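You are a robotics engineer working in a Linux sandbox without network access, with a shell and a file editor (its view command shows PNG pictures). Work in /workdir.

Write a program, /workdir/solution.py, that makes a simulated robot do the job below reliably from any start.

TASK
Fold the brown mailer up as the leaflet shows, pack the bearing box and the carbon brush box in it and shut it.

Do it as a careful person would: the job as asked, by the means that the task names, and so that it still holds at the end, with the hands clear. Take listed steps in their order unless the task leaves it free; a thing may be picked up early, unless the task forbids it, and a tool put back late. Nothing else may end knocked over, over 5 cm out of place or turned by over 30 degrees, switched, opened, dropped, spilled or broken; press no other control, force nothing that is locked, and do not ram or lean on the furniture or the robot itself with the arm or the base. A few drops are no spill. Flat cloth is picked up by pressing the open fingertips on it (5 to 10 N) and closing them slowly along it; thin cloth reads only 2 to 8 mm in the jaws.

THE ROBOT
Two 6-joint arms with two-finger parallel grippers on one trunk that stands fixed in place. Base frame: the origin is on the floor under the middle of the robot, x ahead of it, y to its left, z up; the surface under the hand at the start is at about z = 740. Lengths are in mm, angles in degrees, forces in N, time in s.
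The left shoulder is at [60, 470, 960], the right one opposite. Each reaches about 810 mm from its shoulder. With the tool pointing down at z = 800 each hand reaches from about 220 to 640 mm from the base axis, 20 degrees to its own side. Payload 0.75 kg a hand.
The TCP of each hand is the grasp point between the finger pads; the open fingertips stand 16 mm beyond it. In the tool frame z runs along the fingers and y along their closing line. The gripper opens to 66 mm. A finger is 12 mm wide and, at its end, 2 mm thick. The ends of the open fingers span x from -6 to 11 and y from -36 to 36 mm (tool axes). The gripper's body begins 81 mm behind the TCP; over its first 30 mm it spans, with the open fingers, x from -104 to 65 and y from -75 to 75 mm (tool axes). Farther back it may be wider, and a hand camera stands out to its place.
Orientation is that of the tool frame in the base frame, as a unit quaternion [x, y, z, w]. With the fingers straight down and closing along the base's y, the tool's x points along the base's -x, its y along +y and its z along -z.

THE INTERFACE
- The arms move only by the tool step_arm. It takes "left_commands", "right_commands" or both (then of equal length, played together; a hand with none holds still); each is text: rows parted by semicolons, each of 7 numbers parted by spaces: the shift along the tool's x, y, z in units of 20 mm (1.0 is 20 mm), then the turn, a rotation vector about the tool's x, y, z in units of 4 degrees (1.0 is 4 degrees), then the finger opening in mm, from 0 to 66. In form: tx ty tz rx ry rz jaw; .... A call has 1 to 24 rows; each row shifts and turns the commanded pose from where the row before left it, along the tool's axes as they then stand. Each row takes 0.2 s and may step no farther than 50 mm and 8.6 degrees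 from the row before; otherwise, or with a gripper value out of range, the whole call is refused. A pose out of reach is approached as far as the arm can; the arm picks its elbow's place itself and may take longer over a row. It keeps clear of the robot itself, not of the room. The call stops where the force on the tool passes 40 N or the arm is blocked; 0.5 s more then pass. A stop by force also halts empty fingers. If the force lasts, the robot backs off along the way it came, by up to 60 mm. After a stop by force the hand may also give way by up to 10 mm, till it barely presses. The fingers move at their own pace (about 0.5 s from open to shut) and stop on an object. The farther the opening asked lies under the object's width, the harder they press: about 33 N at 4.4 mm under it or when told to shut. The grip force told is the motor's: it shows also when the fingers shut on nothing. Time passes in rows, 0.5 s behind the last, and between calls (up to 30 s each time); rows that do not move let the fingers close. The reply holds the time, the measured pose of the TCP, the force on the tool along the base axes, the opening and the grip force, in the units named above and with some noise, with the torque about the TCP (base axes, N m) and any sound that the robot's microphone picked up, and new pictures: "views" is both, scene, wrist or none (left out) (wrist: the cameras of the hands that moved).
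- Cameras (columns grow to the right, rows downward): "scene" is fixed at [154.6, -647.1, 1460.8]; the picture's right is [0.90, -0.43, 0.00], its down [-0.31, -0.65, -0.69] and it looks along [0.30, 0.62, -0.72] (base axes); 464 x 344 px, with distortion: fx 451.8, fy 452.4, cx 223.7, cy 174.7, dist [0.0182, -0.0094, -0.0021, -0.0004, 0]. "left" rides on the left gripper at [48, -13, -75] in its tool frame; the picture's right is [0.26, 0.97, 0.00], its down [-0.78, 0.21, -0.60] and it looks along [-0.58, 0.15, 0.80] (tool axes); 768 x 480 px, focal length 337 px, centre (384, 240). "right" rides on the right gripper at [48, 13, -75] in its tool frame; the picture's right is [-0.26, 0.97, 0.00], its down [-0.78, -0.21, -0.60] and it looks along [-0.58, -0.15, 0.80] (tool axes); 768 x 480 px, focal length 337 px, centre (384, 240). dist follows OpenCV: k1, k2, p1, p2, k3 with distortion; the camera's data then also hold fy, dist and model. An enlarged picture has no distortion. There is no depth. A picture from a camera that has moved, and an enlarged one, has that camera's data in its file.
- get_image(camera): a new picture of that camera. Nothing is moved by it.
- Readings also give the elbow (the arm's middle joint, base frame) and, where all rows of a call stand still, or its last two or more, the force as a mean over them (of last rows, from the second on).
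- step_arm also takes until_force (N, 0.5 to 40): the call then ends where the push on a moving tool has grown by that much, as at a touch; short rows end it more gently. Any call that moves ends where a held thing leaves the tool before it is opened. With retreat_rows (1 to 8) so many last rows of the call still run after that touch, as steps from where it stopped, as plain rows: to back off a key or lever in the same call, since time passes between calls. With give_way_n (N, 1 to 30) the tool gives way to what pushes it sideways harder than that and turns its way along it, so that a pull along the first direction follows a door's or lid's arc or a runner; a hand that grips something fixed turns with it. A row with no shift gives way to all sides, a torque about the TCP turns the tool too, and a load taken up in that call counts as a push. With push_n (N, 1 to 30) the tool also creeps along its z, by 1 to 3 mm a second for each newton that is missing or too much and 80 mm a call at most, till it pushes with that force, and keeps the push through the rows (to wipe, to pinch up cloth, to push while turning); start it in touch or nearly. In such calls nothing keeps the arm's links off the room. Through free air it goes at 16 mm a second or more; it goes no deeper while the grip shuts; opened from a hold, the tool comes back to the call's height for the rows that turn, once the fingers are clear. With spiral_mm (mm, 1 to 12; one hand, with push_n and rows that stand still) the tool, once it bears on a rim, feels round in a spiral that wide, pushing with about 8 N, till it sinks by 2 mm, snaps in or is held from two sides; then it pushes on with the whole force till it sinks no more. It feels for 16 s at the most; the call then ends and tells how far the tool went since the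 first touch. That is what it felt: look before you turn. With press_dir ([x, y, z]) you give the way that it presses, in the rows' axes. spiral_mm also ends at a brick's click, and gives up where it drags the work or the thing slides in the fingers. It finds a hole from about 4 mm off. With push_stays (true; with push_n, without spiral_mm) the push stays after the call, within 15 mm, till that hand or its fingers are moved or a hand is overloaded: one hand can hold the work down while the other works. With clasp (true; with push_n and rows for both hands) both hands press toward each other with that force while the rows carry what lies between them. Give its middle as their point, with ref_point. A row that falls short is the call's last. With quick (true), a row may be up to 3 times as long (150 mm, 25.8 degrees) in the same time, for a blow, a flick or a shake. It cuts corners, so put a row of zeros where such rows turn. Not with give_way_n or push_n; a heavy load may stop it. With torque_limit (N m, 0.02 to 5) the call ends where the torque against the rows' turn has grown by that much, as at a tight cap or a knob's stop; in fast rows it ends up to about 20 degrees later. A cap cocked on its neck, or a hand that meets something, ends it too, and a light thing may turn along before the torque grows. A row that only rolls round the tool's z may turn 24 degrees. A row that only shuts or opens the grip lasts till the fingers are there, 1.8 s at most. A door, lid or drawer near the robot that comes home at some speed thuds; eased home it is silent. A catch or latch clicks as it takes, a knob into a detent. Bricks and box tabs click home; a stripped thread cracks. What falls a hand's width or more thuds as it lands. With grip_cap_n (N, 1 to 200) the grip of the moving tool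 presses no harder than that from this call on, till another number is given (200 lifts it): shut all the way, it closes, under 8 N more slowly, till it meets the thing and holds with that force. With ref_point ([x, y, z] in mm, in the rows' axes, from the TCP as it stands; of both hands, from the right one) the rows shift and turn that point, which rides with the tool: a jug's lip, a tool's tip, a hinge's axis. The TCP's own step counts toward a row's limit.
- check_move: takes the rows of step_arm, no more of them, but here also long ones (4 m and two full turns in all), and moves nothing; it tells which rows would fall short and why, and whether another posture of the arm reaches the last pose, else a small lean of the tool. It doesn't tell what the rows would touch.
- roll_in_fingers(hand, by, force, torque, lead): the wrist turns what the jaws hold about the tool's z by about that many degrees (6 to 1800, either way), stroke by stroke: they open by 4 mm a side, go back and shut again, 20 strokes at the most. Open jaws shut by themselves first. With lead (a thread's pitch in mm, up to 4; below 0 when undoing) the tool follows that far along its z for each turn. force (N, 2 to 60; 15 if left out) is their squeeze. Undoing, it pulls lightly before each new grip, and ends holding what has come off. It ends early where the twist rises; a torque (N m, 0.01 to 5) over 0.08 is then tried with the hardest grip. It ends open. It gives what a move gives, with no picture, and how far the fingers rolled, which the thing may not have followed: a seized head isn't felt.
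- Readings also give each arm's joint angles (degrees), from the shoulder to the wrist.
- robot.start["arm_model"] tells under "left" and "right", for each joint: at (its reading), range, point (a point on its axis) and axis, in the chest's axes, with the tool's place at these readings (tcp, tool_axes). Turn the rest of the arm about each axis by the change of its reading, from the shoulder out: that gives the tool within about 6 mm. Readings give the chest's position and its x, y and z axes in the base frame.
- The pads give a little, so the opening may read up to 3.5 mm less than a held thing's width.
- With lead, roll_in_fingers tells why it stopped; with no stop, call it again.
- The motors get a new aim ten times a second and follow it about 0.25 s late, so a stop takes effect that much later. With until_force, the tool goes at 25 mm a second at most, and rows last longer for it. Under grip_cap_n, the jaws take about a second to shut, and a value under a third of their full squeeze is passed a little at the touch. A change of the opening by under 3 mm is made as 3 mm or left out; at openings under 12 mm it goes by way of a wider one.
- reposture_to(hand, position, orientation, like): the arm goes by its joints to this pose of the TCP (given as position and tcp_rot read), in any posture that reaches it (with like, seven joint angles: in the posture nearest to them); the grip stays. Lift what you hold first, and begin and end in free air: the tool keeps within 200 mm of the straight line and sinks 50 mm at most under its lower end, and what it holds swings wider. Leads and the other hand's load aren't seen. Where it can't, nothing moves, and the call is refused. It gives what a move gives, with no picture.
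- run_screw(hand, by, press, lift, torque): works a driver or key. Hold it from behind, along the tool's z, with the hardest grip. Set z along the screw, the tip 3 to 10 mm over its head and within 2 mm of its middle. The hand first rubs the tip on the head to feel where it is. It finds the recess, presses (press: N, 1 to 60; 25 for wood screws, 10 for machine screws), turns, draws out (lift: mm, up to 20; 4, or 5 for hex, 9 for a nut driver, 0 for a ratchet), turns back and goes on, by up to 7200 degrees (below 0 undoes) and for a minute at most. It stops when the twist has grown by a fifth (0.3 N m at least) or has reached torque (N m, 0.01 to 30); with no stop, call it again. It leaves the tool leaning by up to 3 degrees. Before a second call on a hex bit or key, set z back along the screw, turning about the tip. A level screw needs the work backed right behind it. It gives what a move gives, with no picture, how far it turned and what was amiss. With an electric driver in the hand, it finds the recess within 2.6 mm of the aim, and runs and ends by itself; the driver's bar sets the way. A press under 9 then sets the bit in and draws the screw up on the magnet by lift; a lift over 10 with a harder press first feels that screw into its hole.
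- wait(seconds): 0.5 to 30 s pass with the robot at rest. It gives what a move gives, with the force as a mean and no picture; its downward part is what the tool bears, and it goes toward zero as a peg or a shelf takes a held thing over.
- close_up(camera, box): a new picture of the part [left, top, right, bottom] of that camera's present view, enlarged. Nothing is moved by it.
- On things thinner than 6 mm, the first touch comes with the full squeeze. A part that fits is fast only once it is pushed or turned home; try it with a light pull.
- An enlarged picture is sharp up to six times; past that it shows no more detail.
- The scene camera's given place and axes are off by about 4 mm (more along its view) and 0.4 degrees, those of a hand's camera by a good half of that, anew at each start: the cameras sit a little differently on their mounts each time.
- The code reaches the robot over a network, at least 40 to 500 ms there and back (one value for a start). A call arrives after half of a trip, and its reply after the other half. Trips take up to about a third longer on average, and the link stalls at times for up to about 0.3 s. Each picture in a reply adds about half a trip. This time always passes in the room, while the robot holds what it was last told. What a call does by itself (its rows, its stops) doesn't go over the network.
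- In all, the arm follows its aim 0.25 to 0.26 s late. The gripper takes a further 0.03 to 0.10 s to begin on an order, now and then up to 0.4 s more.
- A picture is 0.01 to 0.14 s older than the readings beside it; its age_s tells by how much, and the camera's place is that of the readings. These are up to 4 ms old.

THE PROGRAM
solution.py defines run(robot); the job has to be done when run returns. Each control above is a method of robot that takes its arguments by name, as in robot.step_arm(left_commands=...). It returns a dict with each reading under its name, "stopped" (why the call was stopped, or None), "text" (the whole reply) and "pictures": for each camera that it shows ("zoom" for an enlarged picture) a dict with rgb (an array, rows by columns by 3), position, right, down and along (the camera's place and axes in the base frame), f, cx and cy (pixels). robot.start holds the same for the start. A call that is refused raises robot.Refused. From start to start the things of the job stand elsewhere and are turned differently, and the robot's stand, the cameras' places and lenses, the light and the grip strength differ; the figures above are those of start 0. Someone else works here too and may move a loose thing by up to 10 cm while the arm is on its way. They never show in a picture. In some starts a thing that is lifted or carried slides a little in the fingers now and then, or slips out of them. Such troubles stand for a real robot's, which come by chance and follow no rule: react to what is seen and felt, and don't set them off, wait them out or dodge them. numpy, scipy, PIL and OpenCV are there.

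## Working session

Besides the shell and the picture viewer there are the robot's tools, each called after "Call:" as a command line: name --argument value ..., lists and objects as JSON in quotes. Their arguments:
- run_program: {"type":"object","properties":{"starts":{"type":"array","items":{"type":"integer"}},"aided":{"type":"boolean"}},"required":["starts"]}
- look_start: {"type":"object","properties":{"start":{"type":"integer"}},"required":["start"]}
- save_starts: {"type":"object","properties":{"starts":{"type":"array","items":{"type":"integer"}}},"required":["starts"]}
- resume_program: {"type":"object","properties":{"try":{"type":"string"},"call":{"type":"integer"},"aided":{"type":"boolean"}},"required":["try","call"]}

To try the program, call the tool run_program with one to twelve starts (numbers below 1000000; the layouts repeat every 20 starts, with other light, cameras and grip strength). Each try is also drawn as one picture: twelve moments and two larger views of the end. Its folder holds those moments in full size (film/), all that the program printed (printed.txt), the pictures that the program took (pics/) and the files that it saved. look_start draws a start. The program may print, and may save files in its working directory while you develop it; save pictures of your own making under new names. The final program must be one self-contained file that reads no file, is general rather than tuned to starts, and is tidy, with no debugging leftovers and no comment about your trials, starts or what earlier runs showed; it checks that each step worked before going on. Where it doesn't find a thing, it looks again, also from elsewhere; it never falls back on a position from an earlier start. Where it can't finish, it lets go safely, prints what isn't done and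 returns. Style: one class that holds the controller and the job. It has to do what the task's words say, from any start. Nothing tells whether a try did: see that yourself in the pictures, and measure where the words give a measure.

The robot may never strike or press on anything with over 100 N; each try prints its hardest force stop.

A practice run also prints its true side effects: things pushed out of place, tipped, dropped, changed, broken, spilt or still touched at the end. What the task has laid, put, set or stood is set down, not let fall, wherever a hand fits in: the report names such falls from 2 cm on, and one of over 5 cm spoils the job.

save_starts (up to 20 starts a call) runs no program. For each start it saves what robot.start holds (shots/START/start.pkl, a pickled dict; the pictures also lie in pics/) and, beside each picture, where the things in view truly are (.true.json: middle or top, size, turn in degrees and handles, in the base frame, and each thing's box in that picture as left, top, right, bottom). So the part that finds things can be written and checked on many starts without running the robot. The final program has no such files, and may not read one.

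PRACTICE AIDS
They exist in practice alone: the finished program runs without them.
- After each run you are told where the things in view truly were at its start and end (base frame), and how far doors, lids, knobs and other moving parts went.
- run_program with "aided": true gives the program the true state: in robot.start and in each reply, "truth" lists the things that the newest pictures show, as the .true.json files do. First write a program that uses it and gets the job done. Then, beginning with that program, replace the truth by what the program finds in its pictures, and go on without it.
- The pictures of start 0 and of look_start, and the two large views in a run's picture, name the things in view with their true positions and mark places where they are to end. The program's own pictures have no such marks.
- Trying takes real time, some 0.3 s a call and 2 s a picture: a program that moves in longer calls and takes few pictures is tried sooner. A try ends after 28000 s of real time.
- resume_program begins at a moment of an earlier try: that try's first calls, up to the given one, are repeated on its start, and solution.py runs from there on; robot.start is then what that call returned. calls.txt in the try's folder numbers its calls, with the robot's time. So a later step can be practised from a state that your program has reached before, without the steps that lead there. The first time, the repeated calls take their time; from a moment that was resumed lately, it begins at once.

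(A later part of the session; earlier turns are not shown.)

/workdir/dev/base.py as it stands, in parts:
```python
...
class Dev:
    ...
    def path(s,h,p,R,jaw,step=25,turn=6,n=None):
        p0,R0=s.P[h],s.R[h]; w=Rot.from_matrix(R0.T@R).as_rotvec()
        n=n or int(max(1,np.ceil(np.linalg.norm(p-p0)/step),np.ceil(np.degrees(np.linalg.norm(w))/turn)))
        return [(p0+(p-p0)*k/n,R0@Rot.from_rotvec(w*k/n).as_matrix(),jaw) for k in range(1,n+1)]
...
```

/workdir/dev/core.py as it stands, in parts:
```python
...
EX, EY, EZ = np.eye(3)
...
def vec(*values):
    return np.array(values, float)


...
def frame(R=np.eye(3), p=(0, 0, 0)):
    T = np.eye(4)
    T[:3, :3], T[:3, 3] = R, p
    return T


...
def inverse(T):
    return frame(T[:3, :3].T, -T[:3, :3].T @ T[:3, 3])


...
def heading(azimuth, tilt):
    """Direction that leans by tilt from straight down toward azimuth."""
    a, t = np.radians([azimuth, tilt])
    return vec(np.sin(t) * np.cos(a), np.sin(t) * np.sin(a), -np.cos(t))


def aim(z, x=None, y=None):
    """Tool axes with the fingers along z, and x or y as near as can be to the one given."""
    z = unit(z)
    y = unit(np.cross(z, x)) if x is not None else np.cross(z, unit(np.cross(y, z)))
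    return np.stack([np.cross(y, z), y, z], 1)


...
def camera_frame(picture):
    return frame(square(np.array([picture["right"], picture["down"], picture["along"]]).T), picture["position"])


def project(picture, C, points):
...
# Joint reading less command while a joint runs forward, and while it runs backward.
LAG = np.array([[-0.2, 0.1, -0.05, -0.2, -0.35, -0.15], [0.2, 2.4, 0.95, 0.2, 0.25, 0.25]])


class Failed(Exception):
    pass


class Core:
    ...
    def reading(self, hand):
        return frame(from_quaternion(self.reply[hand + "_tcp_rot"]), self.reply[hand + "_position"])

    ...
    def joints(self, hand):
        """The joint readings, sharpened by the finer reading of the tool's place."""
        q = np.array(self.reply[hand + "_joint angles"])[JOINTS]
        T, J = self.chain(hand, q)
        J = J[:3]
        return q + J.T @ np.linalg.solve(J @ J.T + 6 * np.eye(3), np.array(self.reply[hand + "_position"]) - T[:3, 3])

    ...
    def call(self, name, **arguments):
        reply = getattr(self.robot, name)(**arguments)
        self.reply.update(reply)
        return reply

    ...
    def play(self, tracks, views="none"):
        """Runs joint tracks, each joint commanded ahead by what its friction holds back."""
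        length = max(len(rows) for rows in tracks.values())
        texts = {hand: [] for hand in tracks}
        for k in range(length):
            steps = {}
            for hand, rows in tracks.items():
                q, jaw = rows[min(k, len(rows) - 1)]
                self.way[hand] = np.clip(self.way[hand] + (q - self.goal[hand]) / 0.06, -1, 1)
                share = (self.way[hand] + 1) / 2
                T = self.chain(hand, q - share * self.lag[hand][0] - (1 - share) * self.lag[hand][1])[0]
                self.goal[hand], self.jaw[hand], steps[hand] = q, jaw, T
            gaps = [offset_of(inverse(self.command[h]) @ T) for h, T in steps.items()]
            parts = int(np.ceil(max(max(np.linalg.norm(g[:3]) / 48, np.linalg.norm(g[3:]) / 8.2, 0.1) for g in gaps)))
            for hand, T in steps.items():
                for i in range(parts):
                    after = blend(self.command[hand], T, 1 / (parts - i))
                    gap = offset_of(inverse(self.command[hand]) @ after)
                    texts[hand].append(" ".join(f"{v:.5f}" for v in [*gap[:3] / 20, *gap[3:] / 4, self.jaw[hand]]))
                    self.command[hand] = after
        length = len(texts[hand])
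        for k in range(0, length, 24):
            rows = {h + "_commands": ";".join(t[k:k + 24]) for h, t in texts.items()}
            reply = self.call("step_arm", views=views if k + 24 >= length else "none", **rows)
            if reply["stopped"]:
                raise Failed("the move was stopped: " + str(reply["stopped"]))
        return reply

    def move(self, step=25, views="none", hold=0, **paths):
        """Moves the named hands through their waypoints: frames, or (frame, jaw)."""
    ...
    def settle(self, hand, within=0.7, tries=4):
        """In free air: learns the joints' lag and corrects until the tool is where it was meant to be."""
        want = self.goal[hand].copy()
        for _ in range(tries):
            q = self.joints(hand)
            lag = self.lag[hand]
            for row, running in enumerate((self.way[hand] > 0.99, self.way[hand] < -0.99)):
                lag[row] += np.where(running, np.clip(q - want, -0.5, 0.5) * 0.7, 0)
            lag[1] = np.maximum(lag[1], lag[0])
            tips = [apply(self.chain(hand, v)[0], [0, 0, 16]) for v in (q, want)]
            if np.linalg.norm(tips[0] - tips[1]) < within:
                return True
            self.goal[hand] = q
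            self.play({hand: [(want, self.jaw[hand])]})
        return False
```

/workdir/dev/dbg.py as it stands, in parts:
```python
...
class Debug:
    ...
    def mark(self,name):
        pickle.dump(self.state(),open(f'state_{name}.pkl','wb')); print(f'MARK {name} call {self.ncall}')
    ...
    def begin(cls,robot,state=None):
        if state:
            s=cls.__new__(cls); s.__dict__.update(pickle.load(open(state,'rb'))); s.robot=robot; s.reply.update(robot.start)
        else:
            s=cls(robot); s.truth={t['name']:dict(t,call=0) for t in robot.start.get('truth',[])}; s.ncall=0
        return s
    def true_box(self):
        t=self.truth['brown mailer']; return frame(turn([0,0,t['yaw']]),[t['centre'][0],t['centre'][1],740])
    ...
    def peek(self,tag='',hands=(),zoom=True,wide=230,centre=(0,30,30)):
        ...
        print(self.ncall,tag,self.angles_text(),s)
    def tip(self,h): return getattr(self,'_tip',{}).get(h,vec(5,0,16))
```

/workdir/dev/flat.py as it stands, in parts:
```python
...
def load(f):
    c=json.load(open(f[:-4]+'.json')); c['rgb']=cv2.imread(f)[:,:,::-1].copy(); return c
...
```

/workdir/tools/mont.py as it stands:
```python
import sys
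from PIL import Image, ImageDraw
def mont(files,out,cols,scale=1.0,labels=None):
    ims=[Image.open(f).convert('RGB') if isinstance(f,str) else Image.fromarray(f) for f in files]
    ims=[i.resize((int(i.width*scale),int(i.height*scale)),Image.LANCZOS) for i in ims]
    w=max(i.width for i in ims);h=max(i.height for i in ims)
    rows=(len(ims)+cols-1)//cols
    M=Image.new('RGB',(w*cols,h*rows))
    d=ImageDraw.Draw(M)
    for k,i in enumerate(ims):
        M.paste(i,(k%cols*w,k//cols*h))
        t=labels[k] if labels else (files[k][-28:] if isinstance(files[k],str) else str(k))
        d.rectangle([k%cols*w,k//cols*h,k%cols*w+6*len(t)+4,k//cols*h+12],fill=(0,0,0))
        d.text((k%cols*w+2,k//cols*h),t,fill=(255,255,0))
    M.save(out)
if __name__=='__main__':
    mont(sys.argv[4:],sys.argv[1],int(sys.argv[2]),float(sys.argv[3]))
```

```bash
cd /workdir; head -50 $(ls -d runs/* | tail -1)/printed.txt
```

```text
1   box[341, -11, 741]-90 
l [60. 25. 80. -0. 75. 60.] 229 0.24 [ 1.2 -0.1 -6.8  1.7 -3.1 -1. ]
l [ 43.  57.  42.   7. 107. -29.] 164 0.25 [ 1.5 -4.  -1.5 -0.4 -0.6 -0.4]
l [ 20.  11. 137.  66.  51. -50.] 335 0.25 [-0.2 -1.6 -0.6  0.1 -0.1  0.1]
l [  36.   16.  110.   23.   31. -114.] 287 0.25 [-0.   0.1  0.1 -0.1  0.1  0.1]
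skip left 270 15 -100 None
l [ 79.  46.  62. -29.  71. 153.] 220 0.28 [ 0.3  0.6 -0.4 -0.   0.1 -0. ]
l [ 42.  58.  47.  33.  79. 109.] 111 0.25 [-0.2  0.7 -0.1  0.1  0.   0. ]
skip left 180 30 0 None
r [58. 20. 87. -0. 72. 58.] 205 0.25 [-2.7 -2.7  0.2 -2.4 -0.  -0.7]
r [ 40.  51.  53.  11. 100. -33.] 169 0.25 [-1.2  2.4  1.1  0.3 -0.3  0. ]
r [ 13.   9. 139.  67.  52. -56.] 342 0.24 [ 0.5 -1.4  1.3 -0.2  0.3 -0.2]
r [  31.   13.  114.   33.   29. -126.] 287 0.24 [ 0.5 -0.3  0.2 -0.2 -0.   0. ]
skip right 270 15 -100 None
r [ 77.  39.  74. -25.  63. 152.] 222 0.29 [ 0.8  0.6 -0.5  0.1 -0.2 -0. ]
r [ 39.  52.  57.  39.  74. 101.] 110 0.27 [ 0.5  0.7  0.4  0.1 -0.1 -0.1]
skip right 180 30 0 None
{'left': array([-0.3, -0.4,  0.4,  2.3, -2.4, -2.3,  0.4, -0.6,  0.5, -0.1,  0.2,  0. ,  0.5, -0.2, -1.9, -0. ,  0.1,  0. , -0.5, -1. ]), 'right': array([ 0.5, -0.4, -0.1, -2.6, -0.1,  0.4, -0.4,  0.6, -3.9, -0.3,  0.4, -0. ,  0.7, -2.2, -0.2,  0. ,  0. ,  0. , -0.1, -0.4])} [344.6 -14.  740.    0.    0.  -90.3] 0.5584212824738608 91.48268723487854 3.1409478
MARK cal call 41
left [-0.5  1.3 -0.1] [-0.1 -0.2 -0.1] 1 [[-0.19, 0.09, -0.05, -0.2, -0.2, -0.27], [0.2, 2.4, 1.01, 0.2, 0.25, 0.25]]
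left [-0.5  0.9 -1.4] [ 0.4 -0.1 -0.1] 2 [[-0.19, -0.01, -0.05, -0.2, -0.38, -0.17], [0.18, 2.56, 1.35, 0.2, 0.25, 0.18]]
left [ 1.4 -1.2  3.5] [0.  0.2 0.4] 1 [[-0.19, -0.04, -0.04, -0.12, -0.34, -0.17], [0.16, 2.22, 1.35, 0.2, 0.25, 0.16]]
left [ 4.8 -4.8  8.1] [ 4.6 -3.5  7.1] 4 [[-0.27, -1.44, -1.0, 0.23, -0.34, -0.16], [0.16, 2.22, 1.0, 0.93, 0.56, 0.18]]
24 [-3.8  6.6 19.1] [-5.1, 8.7, 15.7]
22 [-3.7  6.5 19.1] [-6.8, 10.9, 18.4]
20 [-3.7  6.5 19.1] [-5.7, 9.7, 21.4]
19 [-3.7  6.4 19.1] [-5.2, 10.7, 22.7]
18 [-3.5  6.3 19.1] [-6.4, 10.7, 23.2]
17 [-3.4  6.1 19.1] [-7.5, 11.4, 23.9]
16 [-2.6  4.9 19.3] [-7.8, 12.1, 24.3]
14 [-2.   4.1 19.3] [-8.3, 12.8, 25.5]
12 [-1.3  2.9 19.3] [-8.6, 13.3, 26.0]
10 [-0.4  0.6 19. ] [-7.1, 11.1, 30.1]
8 [ 0.5 -0.2 19.1] [-8.1, 12.4, 30.2]
6 [ 1.1 -1.4 19.3] [-9.3, 13.9, 27.8]
Traceback (most recent call last):
  File "solution.py", line 14, in run
    p[2]=900; d.move(**{h:[(frame(DOWN,p),66),PARK[h]]})
              ~~~~~~^^^^^^^^^^^^^^^^^^^^^^^^^^^^^^^^^^^^
  File "/workdir/dev/core.py", line 279, in move
    return self.play(tracks, views)
           ~~~~~~~~~^^^^^^^^^^^^^^^
  File "/workdir/dev/core.py", line 266, in play
    raise Failed("the move was stopped: " + str(reply["stopped"]))
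core.Failed: the move was stopped: stopped in row 2 (left hand): the force on the tool passed its limit at 40 N (the readings are from after the stop); the commanded pose is now the measured one
```

```bash
cd /workdir; python3 - <<'E'
s=open('dev/core.py').read()
s=s.replace("""            lag[1] = np.maximum(lag[1], lag[0])
""","""            lag[:] = np.clip(lag, LAG - LAG_RANGE, LAG + LAG_RANGE)
""")
s=s.replace("""

class Failed""","""
LAG_RANGE = np.array([[0.15, 0.4, 0.4, 0.15, 0.3, 0.15], [0.15, 0.7, 0.6, 0.15, 0.3, 0.15]])


class Failed""",1).replace("0.25, 0.25]])\n\nLAG_RANGE","0.25, 0.25]])\nLAG_RANGE")
s=s.replace("""            if reply["stopped"]:
                raise""","""            if reply["stopped"]:
                for hand in tracks:
                    self.command[hand], self.goal[hand] = self.reading(hand), self.joints(hand)
                raise""")
open('dev/core.py','w').write(s)
s=open('dev/dbg.py').read()
s=s.replace("""    def tip(self,h): return getattr(self,'_tip',{}).get(h,vec(5,0,16))""","""    def tip(self,h): return self.__dict__.setdefault('_tip',{}).get(h,vec(5,0,16))
    def at(self,h,p,R,finger=0,jaw=0):
        t=vec(5,finger*(jaw/2+.7),16); self.__dict__.setdefault('_tip',{})[h]=t
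        return (self.box@frame(R,np.array(p,float)-R@t),jaw)
    def sync_box(self,first=False):
        if first: self.W=self.box@inverse(self.true_box())
        else: self.box=self.W@self.true_box()""")
open('dev/dbg.py','w').write(s)
E
cat > tools/v.py <<'E'
import sys,glob; sys.path.insert(0,'tools')
from mont import mont
# v.py [run index from end or name] [kind] [cols] [scale] [from] [to] [stride]
a=sys.argv[1:]+[None]*8
run=sorted(glob.glob('runs/*'),key=lambda r:int(r[5:8]))[-int(a[0] or 1)] if not (a[0] or '').startswith('runs') else a[0]
fs=sorted(f for k in (a[1] or 'zoom').split(',') for f in glob.glob(f'{run}/my/*{k}.png'))
fs=[f for f in fs if int(a[4] or 0)<=int(f.split('/')[-1][:4])<=int(a[5] or 9999)][::int(a[6] or 1)]
mont(fs,'view/m.png',int(a[2] or 4),float(a[3] or 1),[f.split('/')[-1][:-4] for f in fs]); print(run,len(fs))
E
cat > solution.py <<'E'
import sys; sys.path.insert(0,'/workdir/dev')
from dbg import *; from calib import *
class D(Debug,Calib): pass
def run(robot):
    d=D.begin(robot,'/workdir/runs/006_start15/state_cal.pkl'); d.sync_box(True); d.peek()
    L,R='left','right'
    Rl=aim(heading(0,15),x=-EY)
    d.move(left=[d.at(L,(-50,0,100),Rl),d.at(L,(-50,0,12),Rl)]); d.settle(L); d.move(left=[d.at(L,(-50,0,0),Rl)],step=5); d.peek('press',[L])
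    Rr=aim(heading(180,55),x=-EY); a=lambda *p:d.at(R,p,Rr,-1,66)
    d.move(right=[a(222,0,80),a(222,0,8)]); d.settle(R); d.move(right=[a(222,0,-1)],step=4); d.peek('down',[R])
    for x in (212,208,204,200,195,185):
        d.move(right=[a(x,0,-1)],step=3); d.peek(f'x{x}',[R])
    for an in (10,25,45,70,90,110):
        d.move(right=[a(93+85*np.cos(np.radians(an)),0,85*np.sin(np.radians(an)))],step=8); d.peek(f'an{an}',[R])
    d.move(right=[a(200,0,130)]); d.peek('off',[R]); d.call('wait',seconds=10); d.peek('10s')
    d.mark('e1')
E
```

```text
(no output)
```

Call:
resume_program --try "runs/006_start15" --call 41 --aided true

```text
start 15: the program ran to its end; ended at 107 s after 42 calls; force stops 0; side effects: mailer is still touched; picture: runs/007_start15/film.png
truly, at the start (base frame, mm): brown mailer middle [341.0, -11.0, 741.0], turned -90.0 degrees; bearing box middle [386.0, 259.0, 749.0], turned -69.0 degrees; brown mailer inside top [345.0, -11.0, 743.0], turned -90.0 degrees; carbon brush box middle [439.0, -284.0, 748.0], turned 115.0 degrees; brown mailer right outer wall middle [341.0, -132.0, 741.0], turned to -0.0 degrees (shut 90.0, open 0.0); brown mailer left outer wall middle [341.0, 110.0, 741.0], turned to -0.0 degrees (shut 90.0, open 0.0); brown mailer left wall top middle [341.0, 141.0, 741.0], turned to 0.0 degrees (shut 90.0, open 0.0); brown mailer right wall top middle [341.0, -163.0, 741.0], turned to 0.0 degrees (shut 90.0, open 0.0); brown mailer left inner wall middle [341.0, 171.0, 741.0], turned to 0.0 degrees (shut 90.0, open 0.0); brown mailer right inner wall middle [341.0, -193.0, 741.0], turned to 0.0 degrees (shut 90.0, open 0.0); brown mailer right front ear middle [258.0, -126.0, 741.0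], turned to -0.0 degrees (shut 90.0, open 0.0); brown mailer left front ear middle [258.0, 104.0, 741.0], turned to -0.0 degrees (shut 90.0, open 0.0); brown mailer right back ear middle [424.0, -126.0, 741.0], turned to 0.0 degrees (shut 90.0, open 0.0); brown mailer left back ear middle [424.0, 104.0, 741.0], turned to 0.0 degrees (shut 90.0, open 0.0); brown mailer front wall middle [257.0, -11.0, 741.0], turned to 0.0 degrees (shut 90.0, open 0.0); brown mailer back wall middle [425.0, -11.0, 741.0], turned to -0.0 degrees (shut 90.0, open 0.0)
truly, at the end (base frame, mm): brown mailer middle [344.0, 13.0, 741.0], turned -92.0 degrees; bearing box middle [386.0, 259.0, 749.0], turned -69.0 degrees; brown mailer inside top [348.0, 13.0, 743.0], turned -92.0 degrees; carbon brush box middle [439.0, -284.0, 748.0], turned 115.0 degrees; brown mailer back wall middle [429.0, 10.0, 741.0], turned to 0.0 degrees (shut 90.0, open 0.0); brown mailer left outer wall middle [348.0, 134.0, 742.0], turned to 0.4 degrees (shut 90.0, open 0.0); brown mailer front wall middle [261.0, 15.0, 742.0], turned to 0.1 degrees (shut 90.0, open 0.0); brown mailer left back ear middle [431.0, 125.0, 742.0], turned to 0.1 degrees (shut 90.0, open 0.0); brown mailer left wall top middle [349.0, 164.0, 742.0], turned to -0.0 degrees (shut 90.0, open 0.0); brown mailer left front ear middle [265.0, 130.0, 742.0], turned to 0.0 degrees (shut 90.0, open 0.0); brown mailer left inner wall middle [350.0, 195.0, 742.0], turned to -0.0 degrees (shut 90.0, open 0.0); brown mailer right outer wall middle [341.0, -108.0, 741.0], turned to 0.0 degrees (shut 90.0, open 0.0); brown mailer right inner wall middle [339.0, -169.0, 745.0], turned to 1.6 degrees (shut 90.0, open 0.0); brown mailer lid middle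 [511.0, 7.0, 742.0], turned to -0.0 degrees (shut 90.0, open 0.0); brown mailer right back ear middle [423.0, -105.0, 742.0], turned to 0.0 degrees (shut 90.0, open 0.0); brown mailer right front ear middle [258.0, -99.0, 742.0], turned to 0.0 degrees (shut 90.0, open 0.0)
truly, parts that move: brown mailer right outer wall turns from 90 (shut) to 0 (open) degrees: -0 at the start, -0 to 3.6 on the way, 0 at the end; brown mailer left outer wall turns from 90 (shut) to 0 (open) degrees: -0 at the start, -0 to 0.4 on the way, 0.4 at the end; brown mailer left wall top turns from 90 (shut) to 0 (open) degrees: 0 at the start, 0 to 0 on the way, -0 at the end; brown mailer right wall top turns from 90 (shut) to 0 (open) degrees: 0 at the start, 0 to 13.6 on the way, 5.5 at the end; brown mailer left inner wall turns from 90 (shut) to 0 (open) degrees: 0 at the start, 0 to 0 on the way, -0 at the end; brown mailer right inner wall turns from 90 (shut) to 0 (open) degrees: 0 at the start, 0 to 13.3 on the way, 1.6 at the end; brown mailer right front ear turns from 90 (shut) to 0 (open) degrees: -0 at the start, -0 to -0 on the way, 0 at the end; brown mailer left front ear turns from 90 (shut) to 0 (open) degrees: -0 at the start, -0 to -0 on the way, 0 at the end
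42   box[341, -11, 741]-90 
48 press  box[341, -12, 741]-90  l:[-48.9  -0.3   3.4] miss[ 1.1 -0.3  3.4] F[-2.  3.  8.] w0
55 down  box[342, -12, 741]-90  r:[223.3   1.7   1.4] miss[1.3 1.7 2.4] F[ -6. -10.  14.] w65
57 x212  box[342, -12, 741]-90  r:[216.6   5.7   1.5] miss[4.6 5.7 2.5] F[ -4. -14.  18.] w65
59 x208  box[342, -12, 741]-90  r:[213.1   6.8   1.3] miss[5.1 6.8 2.3] F[ -5. -15.  19.] w65
61 x204  box[342, -12, 741]-90  r:[209.5   8.6   1.5] miss[5.5 8.6 2.5] F[ -2. -13.  16.] w65
63 x200  box[342, -10, 741]-90  r:[206.9   9.9   1.7] miss[6.9 9.9 2.7] F[ -3. -16.  18.] w65
65 x195  box[343, -7, 741]-90  r:[204.7  10.4   1.5] miss[ 9.7 10.4  2.5] F[ -5. -21.  21.] w65
67 x185  box[345, 2, 741]-90  r:[196.3  12.5   1.6] miss[11.3 12.5  2.6] F[ -4. -25.  22.] w65
69 an10 ri4 rt3 box[345, 9, 741]-91  r:[188.1  10.8  10.7] miss[11.4 10.8 -4.1] F[  2. -15.  -1.] w66
71 an25 ri13 ro4 rt14 box[344, 13, 741]-92  r:[175.3   6.7  36. ] miss[5.3 6.7 0.1] F[ 2. -7. -0.] w66
73 an45 ri2 rt6 box[344, 13, 741]-92  r:[154.    2.   59.8] miss[ 0.9  2.  -0.3] F[ 0.  0. -3.] w66
75 an70 ri2 rt6 box[344, 13, 741]-92  r:[122.4   1.6  78.9] miss[ 0.4  1.6 -1. ] F[-0.  0. -3.] w66
77 an90 ri2 rt6 box[344, 13, 741]-92  r:[93.6  0.8 81.5] miss[ 0.6  0.8 -3.5] F[-2. -2.  1.] w66
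79 an110 ri2 rt6 box[344, 13, 741]-92  r:[65.1  1.1 76. ] miss[ 1.2  1.1 -3.9] F[-3. -2.  2.] w66
81 off ri2 box[344, 13, 741]-92  r:[198.4   1.4 129.6] miss[-1.6  1.4 -0.4] F[ 3.  1. -2.] w66
83 10s ri2 box[344, 13, 741]-92 
MARK e1 call 83
```

```bash
cd /workdir; python3 tools/v.py 1 zoom 5 .8
```

```text
runs/007_start15 17
```

View /workdir/view/m.png

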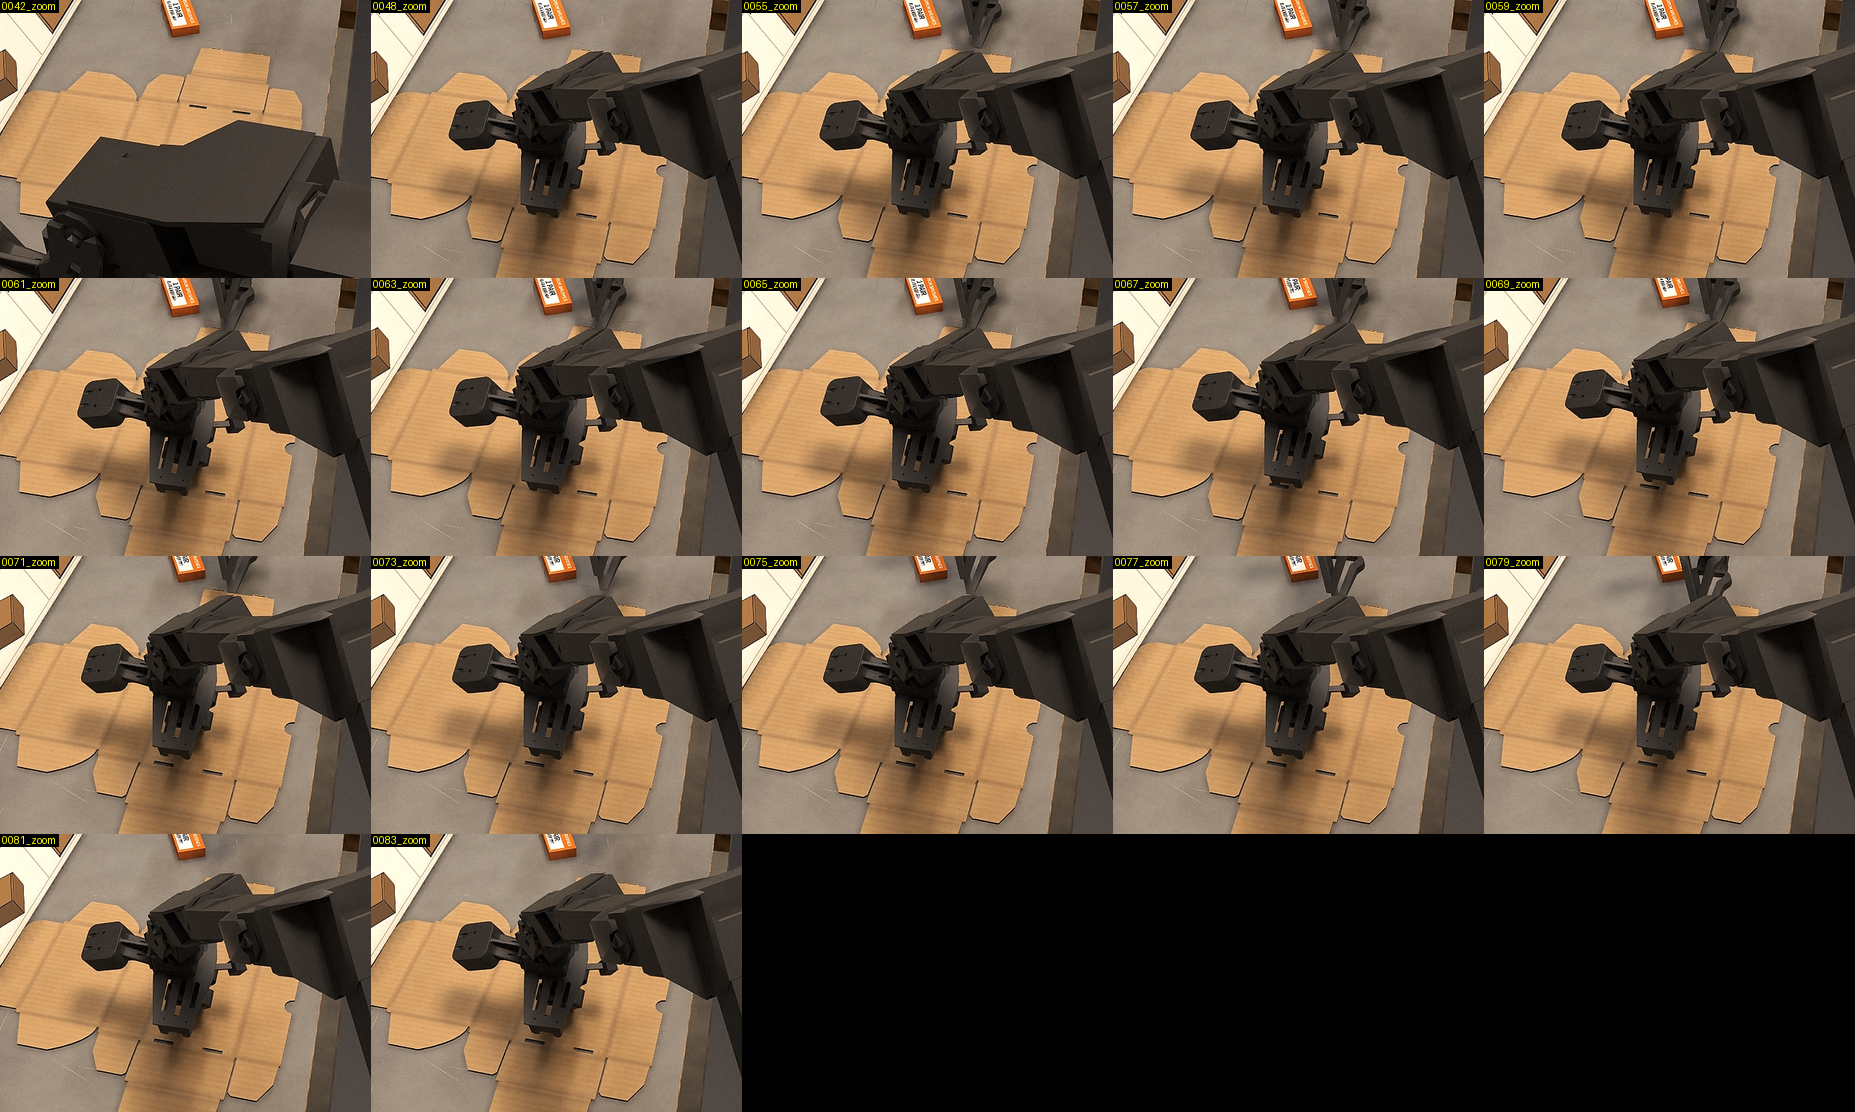

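```bash
cd /workdir; cat > solution.py <<'E'
import sys; sys.path.insert(0,'/workdir/dev')
from dbg import *; from calib import *
class D(Debug,Calib): pass
def run(robot):
    d=D.begin(robot,'/workdir/runs/006_start15/state_cal.pkl'); d.sync_box(True); d.peek()
    L,R='left','right'
    Rl=aim(heading(0,25),x=-EY)
    d.move(left=[d.at(L,(-60,0,100),Rl),d.at(L,(-60,0,12),Rl)]); d.settle(L); d.move(left=[d.at(L,(-60,0,-5),Rl)],step=5); d.peek('press',[L])
    Rr=aim(heading(180,55),x=-EY); a=lambda *p:d.at(R,p,Rr,-1,66)
    d.move(right=[a(213,0,80),a(213,0,8)]); d.settle(R); d.move(right=[a(213,0,1.5)],step=4); d.peek('down',[R])
    for x,z in ((205,1.5),(200,1.5),(198,8),(193,18),(185,30),(172,40),(155,45),(140,45),(120,50),(100,50),(80,45)):
        d.move(right=[a(x,0,z)],step=4); d.peek(f'x{x}',[R,L])
    d.move(right=[a(160,0,50)]); d.peek('off',[R]); d.call('wait',seconds=10); d.peek('10s'); d.call('get_image',camera=R); d.call('wait',seconds=30); d.peek('40s')
    d.mark('e1')
E
```

```text
(no output)
```

Call:
resume_program --try "runs/006_start15" --call 41 --aided true

```text
start 15: the program ran to its end; ended at 132 s after 37 calls; force stops 0; side effects: mailer is still touched; picture: runs/008_start15/film.png
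truly, at the start (base frame, mm): brown mailer middle [341.0, -11.0, 741.0], turned -90.0 degrees; bearing box middle [386.0, 259.0, 749.0], turned -69.0 degrees; brown mailer inside top [345.0, -11.0, 743.0], turned -90.0 degrees; carbon brush box middle [439.0, -284.0, 748.0], turned 115.0 degrees; brown mailer right outer wall middle [341.0, -132.0, 741.0], turned to -0.0 degrees (shut 90.0, open 0.0); brown mailer left outer wall middle [341.0, 110.0, 741.0], turned to -0.0 degrees (shut 90.0, open 0.0); brown mailer left wall top middle [341.0, 141.0, 741.0], turned to 0.0 degrees (shut 90.0, open 0.0); brown mailer right wall top middle [341.0, -163.0, 741.0], turned to 0.0 degrees (shut 90.0, open 0.0); brown mailer left inner wall middle [341.0, 171.0, 741.0], turned to 0.0 degrees (shut 90.0, open 0.0); brown mailer right inner wall middle [341.0, -193.0, 741.0], turned to 0.0 degrees (shut 90.0, open 0.0); brown mailer right front ear middle [258.0, -126.0, 741.0], turned to -0.0 degrees (shut 90.0, open 0.0); brown mailer left front ear middle [258.0, 104.0, 741.0], turned to -0.0 degrees (shut 90.0, open 0.0); brown mailer right back ear middle [424.0, -126.0, 741.0], turned to 0.0 degrees (shut 90.0, open 0.0); brown mailer left back ear middle [424.0, 104.0, 741.0], turned to 0.0 degrees (shut 90.0, open 0.0); brown mailer front wall middle [257.0, -11.0, 741.0], turned to 0.0 degrees (shut 90.0, open 0.0); brown mailer back wall middle [425.0, -11.0, 741.0], turned to -0.0 degrees (shut 90.0, open 0.0)
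truly, at the end (base frame, mm): brown mailer middle [346.0, -6.0, 741.0], turned -90.0 degrees; bearing box middle [386.0, 259.0, 749.0], turned -69.0 degrees; brown mailer inside top [350.0, -6.0, 743.0], turned -90.0 degrees; carbon brush box middle [439.0, -284.0, 748.0], turned 115.0 degrees; brown mailer left outer wall middle [347.0, 115.0, 741.0], turned to 0.0 degrees (shut 90.0, open 0.0); brown mailer right inner wall middle [346.0, -184.0, 757.0], turned to 33.2 degrees (shut 90.0, open 0.0); brown mailer right wall top middle [346.0, -158.0, 742.0], turned to 0.3 degrees (shut 90.0, open 0.0); brown mailer left back ear middle [429.0, 108.0, 742.0], turned to 0.1 degrees (shut 90.0, open 0.0); brown mailer back wall middle [430.0, -6.0, 741.0], turned to 0.0 degrees (shut 90.0, open 0.0); brown mailer left wall top middle [347.0, 146.0, 742.0], turned to -0.0 degrees (shut 90.0, open 0.0); brown mailer right outer wall middle [346.0, -127.0, 741.0], turned to -0.0 degrees (shut 90.0, open 0.0); brown mailer left front ear middle [264.0, 109.0, 742.0], turned to 0.1 degrees (shut 90.0, open 0.0); brown mailer front wall middle [262.0, -6.0, 742.0], turned to 0.1 degrees (shut 90.0, open 0.0); brown mailer left inner wall middle [347.0, 176.0, 742.0], turned to -0.0 degrees (shut 90.0, open 0.0); brown mailer right back ear middle [428.0, -121.0, 742.0], turned to 0.0 degrees (shut 90.0, open 0.0); brown mailer right front ear middle [263.0, -121.0, 742.0], turned to -0.0 degrees (shut 90.0, open 0.0)
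truly, parts that move: brown mailer right outer wall turns from 90 (shut) to 0 (open) degrees: -0 at the start, -0.1 to 1.6 on the way, -0 at the end; brown mailer left outer wall turns from 90 (shut) to 0 (open) degrees: -0 at the start, -0 to 0.1 on the way, 0 at the end; brown mailer left wall top turns from 90 (shut) to 0 (open) degrees: 0 at the start, 0 to 0 on the way, -0 at the end; brown mailer right wall top turns from 90 (shut) to 0 (open) degrees: 0 at the start, 0 to 12.3 on the way, 0.3 at the end; brown mailer left inner wall turns from 90 (shut) to 0 (open) degrees: 0 at the start, 0 to 0 on the way, -0 at the end; brown mailer right inner wall turns from 90 (shut) to 0 (open) degrees: 0 at the start, 0 to 53.3 on the way, 33.2 at the end; brown mailer right front ear turns from 90 (shut) to 0 (open) degrees: -0 at the start, -0 to -0 on the way, -0 at the end; brown mailer left front ear turns from 90 (shut) to 0 (open) degrees: -0 at the start, -0 to 0.1 on the way, 0.1 at the end
42   box[341, -11, 741]-90 
45 press  box[343, -14, 741]-90  l:[-56.    4.2   3.6] miss[4.  4.2 8.6] F[-4.  8. 14.] w0
49 down  box[344, -15, 741]-90  r:[212.2   1.    2.2] miss[-0.8  1.   0.7] F[-2. -1.  3.] w66
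51 x205  box[344, -15, 741]-90  r:[211.4   6.7   1.9] miss[6.4 6.7 0.3] F[ -3. -14.  12.] w66 l:[-55.1   5.2   3.6] miss[4.9 5.2 8.6] F[-4.  7. 13.] w0
53 x200  box[344, -13, 741]-90  r:[209.8   8.3   1.8] miss[9.9 8.3 0.3] F[ -5. -20.  15.] w66 l:[-55.2   5.8   3.5] miss[4.8 5.8 8.5] F[-5.  9. 16.] w0
55 x198 ro2 box[344, -12, 741]-90  r:[208.7   7.6   5. ] miss[10.7  7.6 -3. ] F[  4. -12.  -3.] w66 l:[-55.3   6.2   3.5] miss[4.7 6.2 8.5] F[-4.  9. 16.] w0
57 x193 ri7 rt6 box[345, -9, 741]-90  r:[204.5   6.2  15.4] miss[11.5  6.3 -2.6] F[  1. -16.  -1.] w66 l:[-55.8   7.3   3.6] miss[4.2 7.3 8.6] F[-2.  9. 15.] w0
59 x185 ri18 rt12 box[346, -6, 741]-90  r:[194.4   7.9  30.9] miss[9.4 7.9 0.9] F[ -2. -16.   4.] w66 l:[-56.4   8.7   3.5] miss[3.6 8.7 8.5] F[-1.  8. 12.] w0
61 x172 ri53 rt7 box[346, -4, 741]-90  r:[174.1   8.5  49. ] miss[2.1 8.5 9. ] F[-1. -7.  7.] w65 l:[-56.4   9.    3.5] miss[3.6 9.  8.5] F[-1.  6. 12.] w0
63 x155 ri33 box[346, -4, 741]-90  r:[153.3   5.5  54.3] miss[-1.7  5.5  9.3] F[-1. -1. -1.] w66 l:[-56.2   8.9   3.4] miss[3.8 8.9 8.4] F[-3.  6. 13.] w0
65 x140 ri33 box[346, -5, 741]-90  r:[140.3   1.3  44.5] miss[ 0.3  1.3 -0.5] F[-2. -2.  2.] w66 l:[-56.    9.    3.5] miss[4.  9.  8.5] F[-2.  5. 12.] w0
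67 x120 ri33 box[346, -5, 741]-90  r:[120.6   1.2  49.8] miss[ 0.6  1.2 -0.2] F[-2. -2.  2.] w66 l:[-55.7   9.    3.6] miss[4.3 9.  8.6] F[-2.  6. 13.] w0
69 x100 ri33 box[346, -5, 741]-90  r:[101.2   1.7  49.5] miss[ 1.2  1.7 -0.5] F[-2. -2.  1.] w66 l:[-55.6   9.    3.5] miss[4.4 9.  8.5] F[-2.  6. 13.] w0
71 x80 ri33 box[346, -5, 741]-90  r:[81.3  2.  45. ] miss[ 1.3  2.  -0. ] F[-3. -2.  1.] w66 l:[-55.5   9.    3.5] miss[4.5 9.  8.5] F[-2.  6. 13.] w0
73 off ri33 box[346, -5, 741]-90  r:[159.3   0.8  52.7] miss[-0.7  0.8  2.7] F[ 2.  2. -3.] w66
75 10s ri33 box[346, -5, 741]-90 
78 40s ri33 box[346, -6, 741]-90 
MARK e1 call 78
```

```bash
cd /workdir; cat > tools/env.py <<'E'
import sys; sys.path[:0]=['dev','tools']
from core import *; from flat import load; from mont import mont
ims=[]
for i in (4,13,7,8,11,10):
    c=load(f'shots/{i}/pics/000_scene.png'); C=camera_frame(c); I=cv2.resize((255*(c['rgb']/255.)**.7).astype(np.uint8),None,fx=1.4,fy=1.4,interpolation=cv2.INTER_CUBIC)
    for x,z,col in ((178,833,(255,0,0)),(197,740,(0,255,0)),(620,740,(0,0,255))):
        for y in range(-700,701,25):
            u=project(c,C,[x,y,z])*1.4
            if abs(u).max()<2000: cv2.circle(I,(int(u[0]),int(u[1])),2 if y%100==0 else 1,col,-1)
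    ims.append(I)
mont(ims,'view/m.png',3,1)
E
python3 tools/env.py
```

```text
(no output)
```

View /workdir/view/m.png

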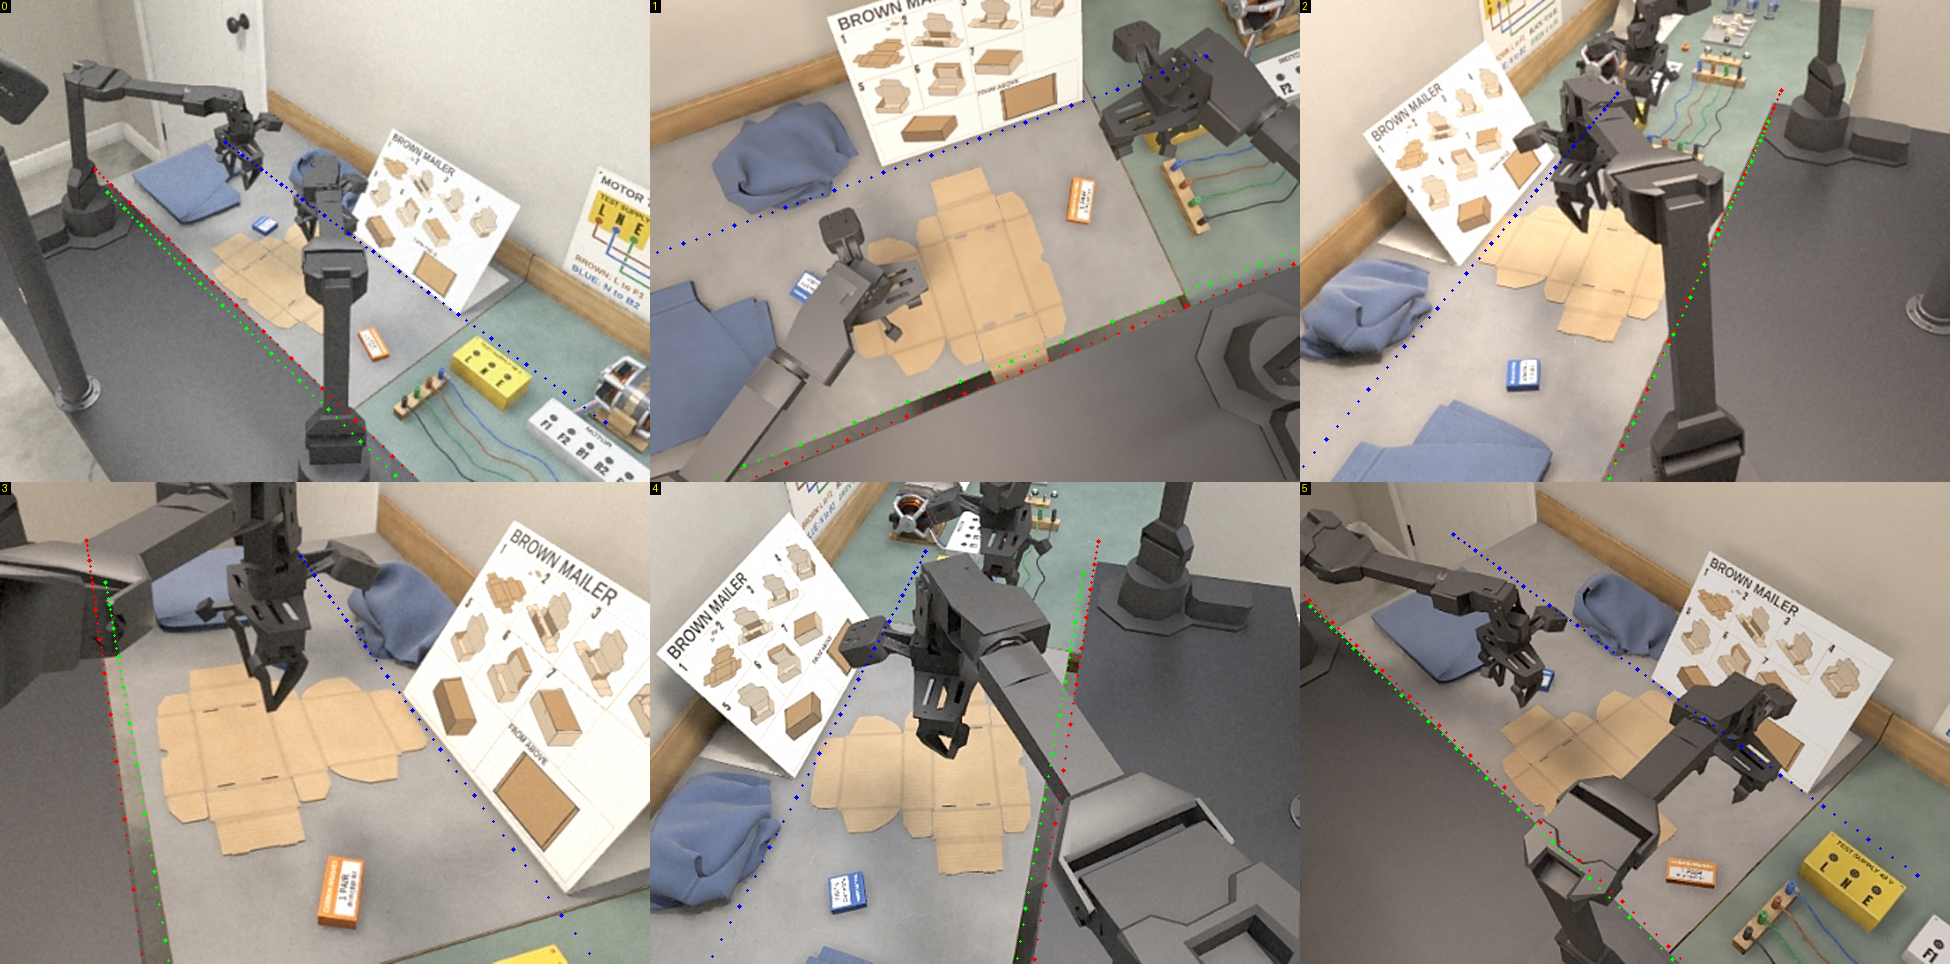

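```bash
cd /workdir
cat > solution.py <<'E'
import sys; sys.path.insert(0,'/workdir/dev')
from dbg import *; from calib import *
class D(Debug,Calib): pass
def run(robot):
    d=D.begin(robot,'/workdir/runs/008_start15/state_e1.pkl'); d.sync_box(); d.peek()
    L,R='left','right'
    Rr=aim(heading(180,50),x=-EY); a=lambda *p:d.at(R,p,Rr,-1,66)
    arc=lambda an,r=42:a(155+r*np.cos(np.radians(an)),0,1.5+r*np.sin(np.radians(an)))
    d.move(right=[a(225,0,55),a(225,0,14),arc(20)])
    for pk in (70,90,110,130,150,165):
        d.move(right=[arc(x) for x in range(20,pk+1,5)],step=6); d.peek(f'peak{pk}')
        d.move(right=[arc(x) for x in range(pk,15,-10)],step=10); d.peek('rest')
    d.call('wait',seconds=30); d.peek('30s')
    d.call('get_image',camera=R)
    d.mark('e2')
E
```

```text
(no output)
```

Call:
resume_program --try "runs/008_start15" --call 78 --aided true

```text
start 15: the program ran to its end; ended at 215 s after 31 calls; force stops 0; side effects: mailer is still touched; picture: runs/009_start15/film.png
truly, at the start (base frame, mm): brown mailer middle [341.0, -11.0, 741.0], turned -90.0 degrees; bearing box middle [386.0, 259.0, 749.0], turned -69.0 degrees; brown mailer inside top [345.0, -11.0, 743.0], turned -90.0 degrees; carbon brush box middle [439.0, -284.0, 748.0], turned 115.0 degrees; brown mailer right outer wall middle [341.0, -132.0, 741.0], turned to -0.0 degrees (shut 90.0, open 0.0); brown mailer left outer wall middle [341.0, 110.0, 741.0], turned to -0.0 degrees (shut 90.0, open 0.0); brown mailer left wall top middle [341.0, 141.0, 741.0], turned to 0.0 degrees (shut 90.0, open 0.0); brown mailer right wall top middle [341.0, -163.0, 741.0], turned to 0.0 degrees (shut 90.0, open 0.0); brown mailer left inner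 wall middle [341.0, 171.0, 741.0], turned to 0.0 degrees (shut 90.0, open 0.0); brown mailer right inner wall middle [341.0, -193.0, 741.0], turned to 0.0 degrees (shut 90.0, open 0.0); brown mailer right front ear middle [258.0, -126.0, 741.0], turned to -0.0 degrees (shut 90.0, open 0.0); brown mailer left front ear middle [258.0, 104.0, 741.0], turned to -0.0 degrees (shut 90.0, open 0.0); brown mailer right back ear middle [424.0, -126.0, 741.0], turned to 0.0 degrees (shut 90.0, open 0.0); brown mailer left back ear middle [424.0, 104.0, 741.0], turned to 0.0 degrees (shut 90.0, open 0.0); brown mailer front wall middle [257.0, -11.0, 741.0], turned to 0.0 degrees (shut 90.0, open 0.0); brown mailer back wall middle [425.0, -11.0, 741.0], turned to -0.0 degrees (shut 90.0, open 0.0)
truly, at the end (base frame, mm): brown mailer middle [346.0, -7.0, 741.0], turned -90.0 degrees; bearing box middle [386.0, 259.0, 749.0], turned -69.0 degrees; brown mailer inside top [350.0, -7.0, 743.0], turned -90.0 degrees; carbon brush box middle [439.0, -284.0, 748.0], turned 115.0 degrees; brown mailer right inner wall middle [346.0, -163.0, 769.0], turned to 84.7 degrees (shut 90.0, open 0.0); brown mailer right wall top middle [346.0, -159.0, 742.0], turned to 2.7 degrees (shut 90.0, open 0.0); brown mailer left outer wall middle [347.0, 114.0, 742.0], turned to 0.0 degrees (shut 90.0, open 0.0); brown mailer right outer wall middle [346.0, -128.0, 742.0], turned to 0.1 degrees (shut 90.0, open 0.0); brown mailer left back ear middle [429.0, 108.0, 742.0], turned to 0.1 degrees (shut 90.0, open 0.0); brown mailer back wall middle [430.0, -7.0, 741.0], turned to 0.0 degrees (shut 90.0, open 0.0); brown mailer left wall top middle [347.0, 145.0, 742.0], turned to -0.0 degrees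 (shut 90.0, open 0.0); brown mailer left front ear middle [264.0, 108.0, 742.0], turned to 0.0 degrees (shut 90.0, open 0.0); brown mailer front wall middle [263.0, -7.0, 742.0], turned to 0.1 degrees (shut 90.0, open 0.0); brown mailer right back ear middle [429.0, -122.0, 742.0], turned to 0.0 degrees (shut 90.0, open 0.0); brown mailer left inner wall middle [347.0, 175.0, 742.0], turned to -0.0 degrees (shut 90.0, open 0.0); brown mailer left lid wing middle [514.0, 95.0, 742.0], turned to 0.0 degrees (shut 90.0, open 0.0)
truly, parts that move: brown mailer right outer wall turns from 90 (shut) to 0 (open) degrees: -0 at the start, -0.1 to 7.6 on the way, 0.1 at the end; brown mailer left outer wall turns from 90 (shut) to 0 (open) degrees: -0 at the start, -0 to 0.1 on the way, 0 at the end; brown mailer left wall top turns from 90 (shut) to 0 (open) degrees: 0 at the start, 0 to 0 on the way, -0 at the end; brown mailer right wall top turns from 90 (shut) to 0 (open) degrees: 0 at the start, 0 to 15.5 on the way, 2.7 at the end; brown mailer left inner wall turns from 90 (shut) to 0 (open) degrees: 0 at the start, 0 to 0 on the way, -0 at the end; brown mailer right inner wall turns from 90 (shut) to 0 (open) degrees: 0 at the start, 0 to 154.6 on the way, 84.7 at the end; brown mailer right front ear turns from 90 (shut) to 0 (open) degrees: -0 at the start, -0 to -0 on the way, -0 at the end; brown mailer left front ear turns from 90 (shut) to 0 (open) degrees: -0 at the start, -0 to 0.1 on the way, 0 at the end
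79  ri33 box[346, -6, 741]-90 
82 peak70 ri55 ro6 rt6 box[346, -6, 741]-90 
84 rest ri33 ro1 rt1 box[346, -6, 741]-90 
86 peak90 ri70 ro8 rt10 box[346, -6, 741]-90 
88 rest ri35 ro1 rt1 box[346, -6, 741]-90 
90 peak110 ri95 ro7 rt12 box[346, -6, 741]-90 
92 rest ri48 ro1 rt1 box[346, -6, 741]-90 
94 peak130 ri122 ro6 rt10 box[346, -6, 741]-90 
96 rest ri62 ro1 rt1 box[346, -6, 741]-90 
99 peak150 ri146 ro1 rt8 box[346, -7, 741]-90 
101 rest ri76 ro1 rt1 box[346, -7, 741]-90 
104 peak165 ri155 rt16 box[346, -7, 741]-90 
106 rest ri85 rt3 box[346, -7, 741]-90 
108 30s ri85 rt3 box[346, -7, 741]-90 
MARK e2 call 109
```

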